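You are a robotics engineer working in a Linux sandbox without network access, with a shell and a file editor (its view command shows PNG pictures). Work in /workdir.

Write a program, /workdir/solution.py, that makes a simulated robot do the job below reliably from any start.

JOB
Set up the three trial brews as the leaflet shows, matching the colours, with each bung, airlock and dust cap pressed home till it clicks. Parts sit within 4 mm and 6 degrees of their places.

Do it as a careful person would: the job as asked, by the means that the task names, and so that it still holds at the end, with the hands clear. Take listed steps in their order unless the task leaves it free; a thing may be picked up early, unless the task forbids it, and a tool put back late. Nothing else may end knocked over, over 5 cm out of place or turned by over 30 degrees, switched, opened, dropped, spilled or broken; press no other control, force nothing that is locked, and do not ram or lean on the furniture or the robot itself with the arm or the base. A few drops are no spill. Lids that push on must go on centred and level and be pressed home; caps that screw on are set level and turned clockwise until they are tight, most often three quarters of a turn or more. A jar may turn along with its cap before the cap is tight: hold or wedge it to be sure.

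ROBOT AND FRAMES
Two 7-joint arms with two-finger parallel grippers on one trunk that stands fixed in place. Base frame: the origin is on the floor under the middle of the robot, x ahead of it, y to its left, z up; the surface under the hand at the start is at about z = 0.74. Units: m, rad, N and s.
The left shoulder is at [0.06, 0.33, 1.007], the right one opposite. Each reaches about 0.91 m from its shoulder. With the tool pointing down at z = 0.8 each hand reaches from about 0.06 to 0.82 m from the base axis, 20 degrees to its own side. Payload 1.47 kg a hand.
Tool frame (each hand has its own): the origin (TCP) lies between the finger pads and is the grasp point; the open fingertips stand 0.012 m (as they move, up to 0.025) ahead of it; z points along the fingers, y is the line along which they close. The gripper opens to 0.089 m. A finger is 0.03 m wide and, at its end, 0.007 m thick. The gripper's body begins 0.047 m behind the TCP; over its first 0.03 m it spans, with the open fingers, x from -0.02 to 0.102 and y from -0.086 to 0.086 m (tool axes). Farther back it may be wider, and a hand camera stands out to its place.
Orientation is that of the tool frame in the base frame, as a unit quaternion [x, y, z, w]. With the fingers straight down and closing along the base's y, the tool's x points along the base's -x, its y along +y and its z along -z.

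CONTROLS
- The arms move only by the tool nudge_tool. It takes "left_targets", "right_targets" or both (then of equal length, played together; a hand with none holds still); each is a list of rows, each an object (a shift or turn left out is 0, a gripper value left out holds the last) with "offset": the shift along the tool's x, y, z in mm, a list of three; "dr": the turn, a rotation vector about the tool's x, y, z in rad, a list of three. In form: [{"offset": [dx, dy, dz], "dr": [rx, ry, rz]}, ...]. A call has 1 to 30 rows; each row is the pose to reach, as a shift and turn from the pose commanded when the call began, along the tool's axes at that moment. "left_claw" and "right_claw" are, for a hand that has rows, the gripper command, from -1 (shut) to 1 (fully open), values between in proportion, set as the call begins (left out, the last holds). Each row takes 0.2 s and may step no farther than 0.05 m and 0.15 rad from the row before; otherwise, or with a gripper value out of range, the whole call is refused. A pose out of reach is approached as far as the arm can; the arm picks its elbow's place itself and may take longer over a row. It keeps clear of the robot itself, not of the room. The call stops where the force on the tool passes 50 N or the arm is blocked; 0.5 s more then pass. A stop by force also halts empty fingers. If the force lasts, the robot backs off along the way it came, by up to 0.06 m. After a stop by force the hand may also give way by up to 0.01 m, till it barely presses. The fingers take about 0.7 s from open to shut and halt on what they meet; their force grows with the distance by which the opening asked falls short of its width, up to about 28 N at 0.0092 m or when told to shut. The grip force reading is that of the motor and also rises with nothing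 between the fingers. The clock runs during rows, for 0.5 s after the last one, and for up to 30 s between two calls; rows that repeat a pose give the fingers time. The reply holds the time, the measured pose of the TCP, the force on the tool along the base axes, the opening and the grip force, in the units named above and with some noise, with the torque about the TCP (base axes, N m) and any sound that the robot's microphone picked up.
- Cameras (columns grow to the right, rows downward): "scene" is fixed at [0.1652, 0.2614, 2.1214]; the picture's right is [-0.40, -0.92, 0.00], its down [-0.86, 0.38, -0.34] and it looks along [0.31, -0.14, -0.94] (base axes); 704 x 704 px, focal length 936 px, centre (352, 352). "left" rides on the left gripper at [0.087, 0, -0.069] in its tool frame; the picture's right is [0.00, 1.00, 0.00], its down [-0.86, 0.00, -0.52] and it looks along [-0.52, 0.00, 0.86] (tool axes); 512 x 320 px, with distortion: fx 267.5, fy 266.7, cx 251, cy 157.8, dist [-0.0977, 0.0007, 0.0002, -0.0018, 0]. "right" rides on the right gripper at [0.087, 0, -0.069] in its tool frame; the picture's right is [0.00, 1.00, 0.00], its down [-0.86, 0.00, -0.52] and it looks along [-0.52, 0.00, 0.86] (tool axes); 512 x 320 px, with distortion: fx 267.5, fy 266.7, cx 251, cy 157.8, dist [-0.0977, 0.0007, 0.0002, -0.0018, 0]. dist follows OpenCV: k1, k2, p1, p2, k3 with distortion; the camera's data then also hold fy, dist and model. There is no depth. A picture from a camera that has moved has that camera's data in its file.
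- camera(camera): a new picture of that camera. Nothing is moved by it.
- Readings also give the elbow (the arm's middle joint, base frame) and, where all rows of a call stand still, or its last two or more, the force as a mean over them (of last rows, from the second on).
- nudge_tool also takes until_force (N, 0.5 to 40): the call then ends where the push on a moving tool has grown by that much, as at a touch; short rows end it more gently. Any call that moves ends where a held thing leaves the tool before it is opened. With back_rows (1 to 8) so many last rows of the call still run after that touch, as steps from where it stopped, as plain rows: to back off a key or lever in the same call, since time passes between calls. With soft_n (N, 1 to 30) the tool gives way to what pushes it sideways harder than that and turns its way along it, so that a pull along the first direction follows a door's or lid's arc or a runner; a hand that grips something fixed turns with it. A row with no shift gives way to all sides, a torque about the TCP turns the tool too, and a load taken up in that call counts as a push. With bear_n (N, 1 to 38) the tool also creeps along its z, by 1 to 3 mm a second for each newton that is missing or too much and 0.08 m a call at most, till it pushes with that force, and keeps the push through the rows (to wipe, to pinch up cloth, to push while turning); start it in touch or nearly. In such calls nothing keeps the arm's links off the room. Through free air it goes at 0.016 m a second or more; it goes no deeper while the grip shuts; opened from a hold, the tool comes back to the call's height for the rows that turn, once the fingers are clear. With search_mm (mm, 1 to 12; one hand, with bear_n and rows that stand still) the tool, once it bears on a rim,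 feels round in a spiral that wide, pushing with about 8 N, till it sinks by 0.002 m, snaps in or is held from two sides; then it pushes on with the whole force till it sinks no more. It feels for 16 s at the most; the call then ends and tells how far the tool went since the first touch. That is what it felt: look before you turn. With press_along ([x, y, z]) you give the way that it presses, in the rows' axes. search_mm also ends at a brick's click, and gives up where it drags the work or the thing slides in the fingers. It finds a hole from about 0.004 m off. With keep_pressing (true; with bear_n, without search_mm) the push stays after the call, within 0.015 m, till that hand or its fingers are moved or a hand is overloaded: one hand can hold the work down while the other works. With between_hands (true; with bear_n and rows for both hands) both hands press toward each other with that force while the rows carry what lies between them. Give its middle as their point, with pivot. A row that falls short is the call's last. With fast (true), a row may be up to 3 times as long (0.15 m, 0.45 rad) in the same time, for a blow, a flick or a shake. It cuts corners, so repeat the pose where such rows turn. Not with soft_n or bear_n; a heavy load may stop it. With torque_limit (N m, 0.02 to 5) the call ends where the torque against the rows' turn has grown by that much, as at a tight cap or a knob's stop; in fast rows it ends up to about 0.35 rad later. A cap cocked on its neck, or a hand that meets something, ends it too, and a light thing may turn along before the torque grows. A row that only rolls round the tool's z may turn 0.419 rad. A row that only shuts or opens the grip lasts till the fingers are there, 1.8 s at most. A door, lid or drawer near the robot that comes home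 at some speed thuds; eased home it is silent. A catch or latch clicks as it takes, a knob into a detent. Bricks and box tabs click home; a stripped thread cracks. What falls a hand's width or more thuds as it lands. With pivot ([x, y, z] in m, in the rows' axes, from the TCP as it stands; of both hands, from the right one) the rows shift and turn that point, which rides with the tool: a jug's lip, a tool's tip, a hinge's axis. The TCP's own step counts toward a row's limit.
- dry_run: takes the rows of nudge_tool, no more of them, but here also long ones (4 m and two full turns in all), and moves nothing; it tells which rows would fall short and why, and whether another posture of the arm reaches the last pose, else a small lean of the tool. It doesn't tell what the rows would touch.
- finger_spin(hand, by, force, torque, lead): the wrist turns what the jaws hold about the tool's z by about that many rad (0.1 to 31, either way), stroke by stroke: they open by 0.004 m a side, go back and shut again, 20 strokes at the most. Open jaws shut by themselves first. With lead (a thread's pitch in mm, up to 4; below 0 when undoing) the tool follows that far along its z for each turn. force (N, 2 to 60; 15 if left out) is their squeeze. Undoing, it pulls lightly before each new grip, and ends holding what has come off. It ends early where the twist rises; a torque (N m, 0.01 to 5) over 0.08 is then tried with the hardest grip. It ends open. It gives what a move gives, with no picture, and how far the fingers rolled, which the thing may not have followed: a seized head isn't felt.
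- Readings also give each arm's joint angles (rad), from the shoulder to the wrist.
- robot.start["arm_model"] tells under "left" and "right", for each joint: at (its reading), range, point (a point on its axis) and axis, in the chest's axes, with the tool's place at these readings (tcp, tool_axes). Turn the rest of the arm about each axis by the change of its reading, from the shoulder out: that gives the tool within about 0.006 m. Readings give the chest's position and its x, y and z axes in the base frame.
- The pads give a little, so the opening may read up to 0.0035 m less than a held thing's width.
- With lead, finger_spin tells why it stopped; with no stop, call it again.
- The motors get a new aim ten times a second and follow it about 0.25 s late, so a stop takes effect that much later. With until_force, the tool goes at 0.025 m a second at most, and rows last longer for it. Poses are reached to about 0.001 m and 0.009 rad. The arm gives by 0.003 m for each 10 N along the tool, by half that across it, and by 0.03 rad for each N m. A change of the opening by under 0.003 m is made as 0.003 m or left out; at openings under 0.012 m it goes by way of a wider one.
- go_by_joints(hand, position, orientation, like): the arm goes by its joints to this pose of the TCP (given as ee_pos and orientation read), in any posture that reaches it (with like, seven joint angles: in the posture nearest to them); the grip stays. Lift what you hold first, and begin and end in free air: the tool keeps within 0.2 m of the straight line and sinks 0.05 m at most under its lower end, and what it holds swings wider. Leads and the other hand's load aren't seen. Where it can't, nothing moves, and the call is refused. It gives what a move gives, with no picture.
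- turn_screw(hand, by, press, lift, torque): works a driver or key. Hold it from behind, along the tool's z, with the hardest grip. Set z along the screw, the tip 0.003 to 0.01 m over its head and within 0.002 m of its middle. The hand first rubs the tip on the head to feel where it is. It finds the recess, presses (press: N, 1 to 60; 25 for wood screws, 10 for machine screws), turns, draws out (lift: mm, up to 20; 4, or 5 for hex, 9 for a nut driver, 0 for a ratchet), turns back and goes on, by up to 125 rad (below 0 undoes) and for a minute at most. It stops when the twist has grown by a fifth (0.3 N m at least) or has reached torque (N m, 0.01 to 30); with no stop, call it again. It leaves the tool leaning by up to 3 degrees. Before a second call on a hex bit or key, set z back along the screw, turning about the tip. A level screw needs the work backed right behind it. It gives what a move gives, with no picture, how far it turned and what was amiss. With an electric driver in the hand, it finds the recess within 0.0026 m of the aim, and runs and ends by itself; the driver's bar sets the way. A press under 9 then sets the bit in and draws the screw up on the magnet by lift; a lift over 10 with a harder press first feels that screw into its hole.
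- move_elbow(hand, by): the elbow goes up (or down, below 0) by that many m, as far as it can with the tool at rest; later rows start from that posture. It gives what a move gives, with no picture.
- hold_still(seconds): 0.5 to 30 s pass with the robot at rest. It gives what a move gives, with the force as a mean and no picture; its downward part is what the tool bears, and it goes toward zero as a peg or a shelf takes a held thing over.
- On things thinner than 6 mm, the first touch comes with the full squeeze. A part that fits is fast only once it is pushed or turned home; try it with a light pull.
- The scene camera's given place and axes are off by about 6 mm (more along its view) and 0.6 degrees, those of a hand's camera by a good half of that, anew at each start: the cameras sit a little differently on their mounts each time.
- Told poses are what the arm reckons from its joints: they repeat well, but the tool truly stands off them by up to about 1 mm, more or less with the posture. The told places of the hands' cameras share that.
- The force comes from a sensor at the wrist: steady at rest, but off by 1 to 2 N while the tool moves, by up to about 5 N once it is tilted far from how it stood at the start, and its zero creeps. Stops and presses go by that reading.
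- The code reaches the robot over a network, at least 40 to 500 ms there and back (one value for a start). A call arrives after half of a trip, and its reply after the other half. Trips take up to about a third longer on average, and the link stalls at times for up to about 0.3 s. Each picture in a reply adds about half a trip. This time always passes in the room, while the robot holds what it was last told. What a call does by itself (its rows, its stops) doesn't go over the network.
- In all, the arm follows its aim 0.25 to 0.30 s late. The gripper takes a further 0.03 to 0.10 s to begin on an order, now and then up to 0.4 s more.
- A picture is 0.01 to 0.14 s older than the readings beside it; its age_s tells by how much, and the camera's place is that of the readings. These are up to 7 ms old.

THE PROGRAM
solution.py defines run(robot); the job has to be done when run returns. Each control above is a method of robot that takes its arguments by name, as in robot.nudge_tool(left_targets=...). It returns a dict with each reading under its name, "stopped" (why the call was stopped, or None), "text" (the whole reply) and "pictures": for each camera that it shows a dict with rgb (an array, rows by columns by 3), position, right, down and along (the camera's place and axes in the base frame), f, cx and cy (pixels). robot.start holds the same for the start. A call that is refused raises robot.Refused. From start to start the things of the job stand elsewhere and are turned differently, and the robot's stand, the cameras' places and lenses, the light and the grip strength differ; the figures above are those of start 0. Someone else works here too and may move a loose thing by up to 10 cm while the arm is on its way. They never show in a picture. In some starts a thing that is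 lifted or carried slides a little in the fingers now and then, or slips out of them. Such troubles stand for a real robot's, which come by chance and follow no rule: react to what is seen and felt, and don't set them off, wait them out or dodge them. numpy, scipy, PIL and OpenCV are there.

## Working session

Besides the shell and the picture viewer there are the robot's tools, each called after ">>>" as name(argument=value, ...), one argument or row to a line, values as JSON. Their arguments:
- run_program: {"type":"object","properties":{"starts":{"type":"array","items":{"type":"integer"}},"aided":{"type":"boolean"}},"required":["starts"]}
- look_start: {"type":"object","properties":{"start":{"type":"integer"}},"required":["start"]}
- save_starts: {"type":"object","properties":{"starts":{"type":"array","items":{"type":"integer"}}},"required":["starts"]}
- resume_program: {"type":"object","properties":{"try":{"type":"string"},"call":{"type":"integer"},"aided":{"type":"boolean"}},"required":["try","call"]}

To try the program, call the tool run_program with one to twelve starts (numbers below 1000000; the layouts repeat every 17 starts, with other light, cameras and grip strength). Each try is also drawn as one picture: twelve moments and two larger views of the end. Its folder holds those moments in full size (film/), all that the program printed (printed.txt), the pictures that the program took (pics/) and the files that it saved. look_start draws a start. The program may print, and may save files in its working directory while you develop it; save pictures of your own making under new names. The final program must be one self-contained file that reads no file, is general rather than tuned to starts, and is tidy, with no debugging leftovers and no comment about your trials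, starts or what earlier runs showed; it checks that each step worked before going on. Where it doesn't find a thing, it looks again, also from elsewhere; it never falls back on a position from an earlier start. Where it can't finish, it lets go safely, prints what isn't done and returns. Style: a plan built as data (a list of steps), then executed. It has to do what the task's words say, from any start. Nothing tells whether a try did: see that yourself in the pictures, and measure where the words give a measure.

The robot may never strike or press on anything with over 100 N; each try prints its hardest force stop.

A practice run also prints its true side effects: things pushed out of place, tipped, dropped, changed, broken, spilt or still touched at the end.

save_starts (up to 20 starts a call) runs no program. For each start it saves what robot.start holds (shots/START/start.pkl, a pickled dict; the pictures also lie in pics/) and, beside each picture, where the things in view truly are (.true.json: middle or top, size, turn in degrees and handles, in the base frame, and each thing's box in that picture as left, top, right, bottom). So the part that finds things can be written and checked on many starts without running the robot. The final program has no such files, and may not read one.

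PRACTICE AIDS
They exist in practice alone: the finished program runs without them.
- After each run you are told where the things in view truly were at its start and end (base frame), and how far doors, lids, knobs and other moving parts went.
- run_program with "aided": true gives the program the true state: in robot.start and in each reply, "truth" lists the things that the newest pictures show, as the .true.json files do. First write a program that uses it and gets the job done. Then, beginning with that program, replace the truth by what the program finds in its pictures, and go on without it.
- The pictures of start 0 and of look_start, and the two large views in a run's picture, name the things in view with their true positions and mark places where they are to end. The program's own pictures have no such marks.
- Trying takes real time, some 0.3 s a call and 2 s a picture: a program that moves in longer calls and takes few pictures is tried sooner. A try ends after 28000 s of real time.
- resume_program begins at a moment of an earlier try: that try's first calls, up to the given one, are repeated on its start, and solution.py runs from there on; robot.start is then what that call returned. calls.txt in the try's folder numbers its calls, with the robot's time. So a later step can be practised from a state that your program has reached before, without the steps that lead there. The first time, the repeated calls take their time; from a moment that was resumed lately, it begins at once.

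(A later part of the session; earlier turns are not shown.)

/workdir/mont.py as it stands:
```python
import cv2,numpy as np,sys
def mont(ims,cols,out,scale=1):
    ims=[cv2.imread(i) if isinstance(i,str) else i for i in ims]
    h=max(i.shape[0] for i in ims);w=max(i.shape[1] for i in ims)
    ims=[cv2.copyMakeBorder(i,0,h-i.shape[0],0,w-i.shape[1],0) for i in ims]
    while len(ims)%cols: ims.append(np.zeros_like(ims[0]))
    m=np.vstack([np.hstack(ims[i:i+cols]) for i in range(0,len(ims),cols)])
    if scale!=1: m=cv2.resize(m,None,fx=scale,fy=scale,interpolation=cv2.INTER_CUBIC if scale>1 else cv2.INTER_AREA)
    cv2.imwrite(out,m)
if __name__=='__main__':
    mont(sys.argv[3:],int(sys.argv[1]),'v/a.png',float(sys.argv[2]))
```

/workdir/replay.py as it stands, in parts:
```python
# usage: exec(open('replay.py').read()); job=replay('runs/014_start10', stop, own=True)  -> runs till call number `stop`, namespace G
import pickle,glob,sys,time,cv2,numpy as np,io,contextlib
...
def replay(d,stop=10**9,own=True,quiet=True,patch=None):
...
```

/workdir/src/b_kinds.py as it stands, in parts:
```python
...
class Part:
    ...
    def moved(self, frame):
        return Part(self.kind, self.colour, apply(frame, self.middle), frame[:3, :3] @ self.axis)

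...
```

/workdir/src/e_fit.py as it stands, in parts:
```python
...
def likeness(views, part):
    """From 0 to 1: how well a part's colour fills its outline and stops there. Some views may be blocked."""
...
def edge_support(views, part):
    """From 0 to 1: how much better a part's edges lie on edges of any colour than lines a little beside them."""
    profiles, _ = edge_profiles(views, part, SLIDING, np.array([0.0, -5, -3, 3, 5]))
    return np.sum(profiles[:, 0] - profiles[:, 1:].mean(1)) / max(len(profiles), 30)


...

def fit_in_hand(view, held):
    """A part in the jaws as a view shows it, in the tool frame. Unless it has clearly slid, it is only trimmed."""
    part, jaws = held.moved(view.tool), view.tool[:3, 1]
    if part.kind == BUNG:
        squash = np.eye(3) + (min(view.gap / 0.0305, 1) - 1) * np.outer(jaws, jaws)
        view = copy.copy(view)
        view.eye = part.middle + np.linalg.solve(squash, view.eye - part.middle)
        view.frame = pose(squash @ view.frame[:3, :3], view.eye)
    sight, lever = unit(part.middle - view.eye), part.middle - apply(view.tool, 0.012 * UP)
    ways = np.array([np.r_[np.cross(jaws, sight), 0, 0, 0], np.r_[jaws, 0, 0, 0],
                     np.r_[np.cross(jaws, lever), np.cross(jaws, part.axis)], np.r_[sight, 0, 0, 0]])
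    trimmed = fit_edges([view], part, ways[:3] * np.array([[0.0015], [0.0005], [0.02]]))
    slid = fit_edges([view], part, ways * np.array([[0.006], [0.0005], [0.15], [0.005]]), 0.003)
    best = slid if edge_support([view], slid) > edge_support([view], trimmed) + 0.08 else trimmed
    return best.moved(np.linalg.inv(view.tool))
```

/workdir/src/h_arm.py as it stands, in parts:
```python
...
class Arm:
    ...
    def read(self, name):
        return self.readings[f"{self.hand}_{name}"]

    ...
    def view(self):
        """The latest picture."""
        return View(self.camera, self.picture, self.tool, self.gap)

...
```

```bash
cd /workdir && cat > q.py <<'E'
exec(open('replay.py').read())
import collections
out=collections.defaultdict(list)
def patch():
    G=globals()
    inner=G['fit_in_hand']
    def f(view,held):
        r=inner(view,held);p=r.moved(view.tool)
        out[p.kind.name].append((round(float(likeness([view],p)),2),round(float(edge_support([view],p)),2),p.colour[0]))
        return r
    G['fit_in_hand']=f
for d in sys.argv[1:]:
    out.clear()
    replay(d,patch=patch)
    print(d)
    for k,v in out.items(): print(' ',k,sorted(v)[:14],len(v))
E
(timeout 550 python3 q.py runs/016_start1 runs/016_start4 > v/o1.txt 2>&1 &) ; timeout 550 python3 q.py runs/016_start10 runs/016_start5; cat v/o1.txt
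```

```text
runs/016_start10
  bottle [(0.43, 0.23, 'b'), (0.51, 0.27, 'r'), (0.59, 0.17, 'b'), (0.59, 0.2, 'r'), (0.67, 0.26, 'y'), (0.74, 0.29, 'y')] 6
  bung [(0.71, 0.2, 'b'), (0.71, 0.33, 'r'), (0.73, 0.18, 'b'), (0.79, 0.18, 'y'), (0.79, 0.23, 'y'), (0.79, 0.35, 'r')] 6
  airlock [(0.29, 0.25, 'y'), (0.33, 0.23, 'y'), (0.39, 0.27, 'r'), (0.48, 0.29, 'b'), (0.51, 0.27, 'b'), (0.54, 0.25, 'r')] 6
  dust cap [(0.35, 0.57, 'r'), (0.61, 0.52, 'r'), (0.64, 0.45, 'y'), (0.71, 0.54, 'y'), (0.74, 0.39, 'b'), (0.8, 0.51, 'b')] 6
runs/016_start5
  bottle [(0.42, 0.29, 'b'), (0.5, 0.26, 'b'), (0.53, 0.24, 'r'), (0.54, 0.18, 'r'), (0.68, 0.28, 'y'), (0.75, 0.27, 'y')] 6
  bung [(0.5, 0.12, 'r'), (0.61, 0.15, 'r'), (0.74, 0.25, 'b'), (0.75, 0.26, 'b'), (0.77, 0.13, 'y'), (0.78, 0.14, 'y'), (0.82, 0.34, 'y')] 7
  airlock [(0.5, 0.28, 'y'), (0.51, 0.33, 'y'), (0.53, 0.23, 'r'), (0.54, 0.24, 'r'), (0.69, 0.23, 'b'), (0.74, 0.21, 'b')] 6
  dust cap [(0.54, 0.62, 'b'), (0.55, 0.56, 'y'), (0.71, 0.56, 'y'), (0.81, 0.5, 'b'), (0.85, 0.57, 'r'), (0.9, 0.49, 'r')] 6
```

```bash
cd /workdir && sleep 45; cat v/o1.txt; grep -B3 -A2 "left the tool" runs/015_start10/calls.log runs/015_start5/calls.log runs/016_start0/calls.log | cut -c1-230; grep -B3 -A3 "left the tool" runs/016_start0/log.txt | cut -c1-200
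```

```text
runs/016_start1
  bottle [(0.24, 0.28, 'r'), (0.38, 0.23, 'r'), (0.45, 0.3, 'r'), (0.62, 0.22, 'r'), (0.77, 0.37, 'y'), (0.79, 0.35, 'y'), (0.79, 0.39, 'b'), (0.81, 0.37, 'b')] 8
  bung [(0.66, 0.36, 'y'), (0.67, 0.24, 'r'), (0.7, 0.24, 'r'), (0.78, 0.27, 'b'), (0.82, 0.35, 'y'), (0.84, 0.26, 'b')] 6
  airlock [(0.0, 0.04, 'b'), (0.0, 0.05, 'b'), (0.0, 0.05, 'b'), (0.0, 0.05, 'b'), (0.0, 0.05, 'b'), (0.0, 0.06, 'b'), (0.0, 0.07, 'b'), (0.0, 0.08, 'b'), (0.49, 0.35, 'r'), (0.54, 0.29, 'r'), (0.68, 0.19, 'y'), (0.68, 0.22, 'y'), (0.77, 0.3, 'b'), (0.79, 0.3, 'b')] 14
  dust cap [(0.59, 0.46, 'y'), (0.59, 0.52, 'r'), (0.6, 0.46, 'y'), (0.72, 0.46, 'r'), (0.9, 0.56, 'b'), (0.91, 0.56, 'b')] 6
runs/016_start4
  bottle [(0.5, 0.23, 'b'), (0.54, 0.2, 'b'), (0.66, 0.37, 'r'), (0.67, 0.24, 'y'), (0.68, 0.41, 'r'), (0.7, 0.25, 'y')] 6
  bung [(0.66, 0.21, 'b'), (0.67, 0.23, 'b'), (0.68, 0.24, 'r'), (0.74, 0.27, 'r'), (0.79, 0.2, 'y'), (0.81, 0.21, 'y')] 6
  airlock [(0.29, 0.3, 'r'), (0.3, 0.32, 'r'), (0.38, 0.24, 'y'), (0.4, 0.24, 'y'), (0.53, 0.28, 'b'), (0.66, 0.25, 'b')] 6
  dust cap [(0.37, 0.6, 'y'), (0.41, 0.6, 'r'), (0.71, 0.58, 'y'), (0.76, 0.54, 'r'), (0.87, 0.53, 'b'), (0.89, 0.53, 'b')] 6
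runs/015_start10/calls.log-256 421.9 nudge_tool right 16 [0, 0, 0] {'bear_n': 22} -> [0.4902, -0.0332, 0.9149] F[-5.1, -3.3, 21.4] M[-0.39, 0.28, -0.01] gap 0.0223  
runs/015_start10/calls.log-257 426.4 nudge_tool right 16 [0, 0, 0] {'bear_n': 38} -> [0.4917, -0.0324, 0.915] F[-8.3, -6.5, 37.6] M[-0.63, 0.41, 0.09] gap 0.0237  
runs/015_start10/calls.log-258 428.1 nudge_tool right 1 [0, 0, 0] {'right_claw': -0.5056179775280899} -> [0.4912, -0.0319, 0.9149] F[-8.5, -6.7, 37.6] M[-0.81, 0.44, 0.08] gap 0.0239  
runs/015_start10/calls.log:259 429.0 nudge_tool right 2 [0.6, 0.3, -75.0] {} -> [0.4885, -0.0348, 0.9282] F[0.3, -0.1, 0.2] M[0.03, 0.04, 0.0] gap 0.0216 stopped in row 2 (right hand): the held thing left the tool; the commanded p
runs/015_start10/calls.log-260 430.2 go_by_joints left   {} -> [0.2798, 0.3294, 1.127] F[-0.1, 0.2, -0.3] M[-0.02, -0.01, 0.0] gap 0.0476  
runs/015_start10/calls.log-261 432.4 go_by_joints right   {} -> [0.566, -0.2185, 1.0005] F[-0.2, 0.1, 0.1] M[-0.02, -0.03, 0.01] gap 0.0216  
--
runs/015_start5/calls.log-325 439.2 nudge_tool right 16 [0, 0, 0] {'bear_n': 22} -> [0.621, -0.0966, 0.9432] F[-2.8, 1.5, 22.1] M[0.2, 0.17, 0.02] gap 0.0237  
runs/015_start5/calls.log-326 443.0 nudge_tool right 16 [0, 0, 0] {'bear_n': 38} -> [0.6232, -0.0962, 0.9422] F[-5.2, -0.1, 37.6] M[0.26, 0.08, 0.03] gap 0.026  
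runs/015_start5/calls.log-327 443.8 nudge_tool right 1 [0, 0, 0] {'right_claw': -0.5056179775280899} -> [0.6233, -0.0962, 0.9422] F[-4.9, -0.1, 37.4] M[0.25, 0.06, 0.03] gap 0.026  
runs/015_start5/calls.log:328 444.9 nudge_tool right 2 [2.7, -0.9, -74.9] {} -> [0.6217, -0.0995, 0.987] F[0.7, -0.1, 0.4] M[0.04, 0.11, -0.01] gap 0.0216 stopped in row 2 (right hand): the held thing left the tool; the commanded 
runs/015_start5/calls.log-329 446.3 go_by_joints right   {} -> [0.581, -0.2383, 0.978] F[0.6, -0.2, 0.2] M[0.03, 0.08, -0.01] gap 0.0216  
runs/015_start5/calls.log-330 447.3 go_by_joints right   {} -> [0.539, -0.3755, 0.8689] F[0.3, -0.5, 0.0] M[0.07, 0.04, -0.02] gap 0.0216  
--
runs/015_start5/calls.log-422 553.9 nudge_tool right 16 [0, 0, 0] {'bear_n': 22} -> [0.6221, -0.0946, 0.9431] F[-3.0, 1.7, 21.8] M[0.4, 0.22, 0.05] gap 0.0232  
runs/015_start5/calls.log-423 557.7 nudge_tool right 16 [0, 0, 0] {'bear_n': 38} -> [0.6239, -0.0927, 0.9412] F[-4.5, 2.8, 37.0] M[0.48, 0.27, 0.04] gap 0.0256  
runs/015_start5/calls.log-424 558.5 nudge_tool right 1 [0, 0, 0] {'right_claw': -0.5056179775280899} -> [0.6245, -0.0907, 0.935] F[1.0, 7.0, 28.2] M[0.14, -0.05, 0.05] gap 0.026  
runs/015_start5/calls.log:425 559.6 nudge_tool right 2 [2.9, -0.5, -74.9] {} -> [0.6226, -0.0984, 0.9861] F[0.5, -0.2, 0.5] M[0.04, 0.07, -0.01] gap 0.0216 stopped in row 2 (right hand): the held thing left the tool; the commanded
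runs/015_start5/calls.log-426 561.6 go_by_joints right   {} -> [0.5624, -0.006, 0.9652] F[0.5, -0.2, 0.0] M[0.04, 0.06, 0.0] gap 0.0216  
runs/015_start5/calls.log-429 563.9 go_by_joints right   {} -> [0.5922, -0.109, 1.0183] F[1.0, -0.4, 0.5] M[0.05, 0.15, 0.0] gap 0.0216  
--
runs/015_start5/calls.log-436 576.7 nudge_tool right 16 [0, 0, 0] {'bear_n': 22} -> [0.6191, -0.1053, 0.9178] F[-1.2, 4.4, 21.9] M[0.29, 0.21, 0.02] gap 0.0204  
runs/015_start5/calls.log-437 580.5 nudge_tool right 16 [0, 0, 0] {'bear_n': 38} -> [0.6209, -0.1013, 0.9173] F[-3.5, 6.1, 37.0] M[0.48, 0.38, 0.02] gap 0.0204  
runs/015_start5/calls.log-438 581.2 nudge_tool right 1 [0, 0, 0] {'right_claw': -0.5056179775280899} -> [0.6208, -0.1012, 0.9172] F[-3.5, 6.5, 36.8] M[0.53, 0.37, 0.02] gap 0.0204  
runs/015_start5/calls.log:439 582.2 nudge_tool right 2 [3.0, -2.0, -74.9] {} -> [0.6187, -0.1112, 0.9571] F[1.1, -0.4, -0.3] M[0.06, 0.16, 0.01] gap 0.022 stopped in row 2 (right hand): the held thing left the tool; the commanded 
runs/015_start5/calls.log-440 583.4 go_by_joints right   {} -> [0.5901, -0.0571, 1.0114] F[0.7, -0.3, 0.3] M[0.08, 0.07, -0.01] gap 0.022  
runs/015_start5/calls.log-441 584.3 go_by_joints right   {} -> [0.5608, -0.0044, 0.9646] F[1.0, 0.0, 0.1] M[0.02, 0.15, 0.01] gap 0.022  
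--
runs/015_start5/calls.log-451 598.4 nudge_tool right 16 [0, 0, 0] {'bear_n': 22} -> [0.6216, -0.1003, 0.9162] F[-4.1, -2.0, 20.7] M[-0.03, 0.34, -0.06] gap 0.0228  
runs/015_start5/calls.log-452 602.7 nudge_tool right 16 [0, 0, 0] {'bear_n': 38} -> [0.6243, -0.0998, 0.9164] F[-7.7, -5.0, 38.6] M[-0.4, 0.62, -0.02] gap 0.0196  
runs/015_start5/calls.log-453 603.5 nudge_tool right 1 [0, 0, 0] {'right_claw': -0.5056179775280899} -> [0.6243, -0.0998, 0.9163] F[-8.0, -5.1, 39.2] M[-0.25, 0.69, -0.01] gap 0.0196  
runs/015_start5/calls.log:454 604.6 nudge_tool right 2 [1.2, 0.3, -75.0] {} -> [0.6216, -0.1006, 0.9631] F[0.7, 0.2, 0.6] M[-0.01, 0.1, 0.0] gap 0.0216 stopped in row 2 (right hand): the held thing left the tool; the commanded pos
runs/015_start5/calls.log-455 605.8 go_by_joints right   {} -> [0.592, -0.0529, 1.0133] F[1.2, -0.4, 0.8] M[0.06, 0.16, -0.02] gap 0.0216  
runs/015_start5/calls.log-456 606.8 go_by_joints right   {} -> [0.5611, -0.0041, 0.966] F[0.7, 0.2, 0.7] M[0.01, 0.1, 0.01] gap 0.0216  
--
runs/015_start5/calls.log-466 622.6 nudge_tool right 16 [0, 0, 0] {'bear_n': 22} -> [0.6232, -0.1003, 0.9164] F[-4.3, -2.6, 22.9] M[-0.14, 0.4, 0.01] gap 0.0224  
runs/015_start5/calls.log-467 626.4 nudge_tool right 16 [0, 0, 0] {'bear_n': 38} -> [0.6245, -0.0999, 0.9165] F[-7.8, -3.7, 38.0] M[-0.26, 0.69, 0.0] gap 0.0196  
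runs/015_start5/calls.log-468 627.1 nudge_tool right 1 [0, 0, 0] {'right_claw': -0.5056179775280899} -> [0.6245, -0.0999, 0.9164] F[-8.0, -3.7, 37.9] M[-0.26, 0.67, -0.01] gap 0.0196  
runs/015_start5/calls.log:469 628.3 nudge_tool right 2 [1.0, 0.4, -75.0] {} -> [0.6225, -0.101, 0.9636] F[0.8, -0.4, 0.3] M[0.07, 0.12, -0.01] gap 0.022 stopped in row 2 (right hand): the held thing left the tool; the commanded po
runs/015_start5/calls.log-470 629.4 go_by_joints right   {} -> [0.5924, -0.053, 1.0129] F[1.0, 0.0, 0.2] M[0.01, 0.15, 0.01] gap 0.022  
runs/015_start5/calls.log-471 630.4 go_by_joints right   {} -> [0.562, -0.0045, 0.9657] F[0.8, 0.0, 0.5] M[0.02, 0.12, 0.01] gap 0.022  
--
runs/015_start5/calls.log-481 644.5 nudge_tool right 16 [0, 0, 0] {'bear_n': 22} -> [0.6227, -0.0999, 0.9166] F[-4.2, -2.6, 21.2] M[-0.12, 0.34, 0.02] gap 0.0228  
runs/015_start5/calls.log-482 648.3 nudge_tool right 16 [0, 0, 0] {'bear_n': 38} -> [0.6251, -0.0999, 0.9167] F[-7.6, -4.9, 38.4] M[-0.27, 0.66, 0.02] gap 0.0192  
runs/015_start5/calls.log-483 649.1 nudge_tool right 1 [0, 0, 0] {'right_claw': -0.5056179775280899} -> [0.6252, -0.0999, 0.9167] F[-7.7, -4.8, 38.5] M[-0.28, 0.65, 0.02] gap 0.0192  
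runs/015_start5/calls.log:484 650.2 nudge_tool right 2 [1.3, -0.4, -75.0] {} -> [0.6218, -0.0996, 0.9635] F[1.0, -0.6, 0.4] M[0.09, 0.14, -0.01] gap 0.0216 stopped in row 2 (right hand): the held thing left the tool; the commanded
runs/015_start5/calls.log-485 651.4 go_by_joints right   {} -> [0.5917, -0.0526, 1.014] F[0.4, -0.4, 0.2] M[0.06, 0.04, -0.01] gap 0.0216  
runs/015_start5/calls.log-486 652.3 go_by_joints right   {} -> [0.5627, -0.0043, 0.9661] F[0.9, 0.2, 0.8] M[-0.01, 0.13, 0.01] gap 0.0216  
--
runs/015_start5/calls.log-496 666.5 nudge_tool right 16 [0, 0, 0] {'bear_n': 22} -> [0.6229, -0.0996, 0.9163] F[-4.2, -1.9, 21.4] M[-0.09, 0.38, 0.0] gap 0.022  
runs/015_start5/calls.log-497 670.3 nudge_tool right 16 [0, 0, 0] {'bear_n': 38} -> [0.6243, -0.0991, 0.9164] F[-7.7, -4.3, 37.6] M[-0.18, 0.64, 0.0] gap 0.0209  
runs/015_start5/calls.log-498 671.0 nudge_tool right 1 [0, 0, 0] {'right_claw': -0.5056179775280899} -> [0.6243, -0.0991, 0.9164] F[-7.6, -4.3, 37.6] M[-0.18, 0.64, 0.01] gap 0.0209  
runs/015_start5/calls.log:499 672.2 nudge_tool right 2 [1.1, -0.5, -75.0] {} -> [0.6219, -0.1001, 0.9634] F[0.8, -0.3, 0.4] M[0.06, 0.11, 0.0] gap 0.0216 stopped in row 2 (right hand): the held thing left the tool; the commanded p
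runs/015_start5/calls.log-500 674.6 go_by_joints right   {} -> [0.2794, -0.3297, 1.127] F[1.0, -0.1, 0.3] M[0.03, 0.13, 0.0] gap 0.0216  
--
runs/016_start0/calls.log-538 871.6 nudge_tool right 1 [-0.8, -0.4, 4.0] {} -> [0.5747, -0.0195, 0.9807] F[-2.4, -1.1, 24.7] M[-0.09, -0.06, 0.01] gap 0.0228  
runs/016_start0/calls.log-539 873.2 nudge_tool right 1 [-0.9, -0.6, 4.0] {} -> [0.5734, -0.0189, 0.9806] F[-4.3, -0.4, 28.7] M[-0.09, 0.09, 0.02] gap 0.0189  
runs/016_start0/calls.log-540 874.1 nudge_tool right 1 [-0.9, -0.4, 4.0] {} -> [0.5728, -0.019, 0.9797] F[-5.6, -0.7, 32.5] M[-0.06, 0.17, 0.01] gap 0.0189  snap
runs/016_start0/calls.log:541 876.3 nudge_tool right 2 [3.2, 0.8, -22.3] {} -> [0.5722, -0.0192, 0.9802] F[-1.7, 0.2, 2.5] M[0.0, -0.1, 0.04] gap 0.0225 stopped in row 2 (right hand): the held thing left the tool; the commanded po
runs/016_start0/calls.log-542 877.7 nudge_tool right 3 [-0.8, -0.4, -75.0] {} -> [0.5728, -0.0199, 1.054] F[-0.6, 0.3, 0.5] M[-0.06, -0.1, 0.02] gap 0.0225  
runs/016_start0/calls.log-543 879.5 go_by_joints right   {} -> [0.5286, -0.1294, 1.0177] F[-0.4, 0.1, 0.5] M[-0.04, -0.06, 0.03] gap 0.0225  
 528   856  = fit_brew red bottle at [0.574, -0.02, 0.822] lean 0.1 az -29 | ERR [-2.0, -0.3, 0.5] tilt 0 cred 1.00
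 528   856  = examine red airlock at [0.574, -0.02, 0.92] lean 0.8 az -43 | ERR [-1.4, -0.1, -0.3] tilt 0
 540   874  !  snap
 541   876  ! stopped in row 2 (right hand): the held thing left the tool; the commanded pose is now the measured one 
 541   876  = push off [-1.8, 1.2, 0.1] F [-1.7, 0.2, 2.5] clicked True
 542   878 place yellow airlock
 552   890  = prepare yellow airlock at [0.448, -0.25, 0.756] lean 91.4 az 91 | ERR [-0.7, -0.9, 1.8] tilt 90 cred 1.26  0.1 r fam(0.024, 75, 1) c0.6(h0.5) lean16 az-89 op46
```

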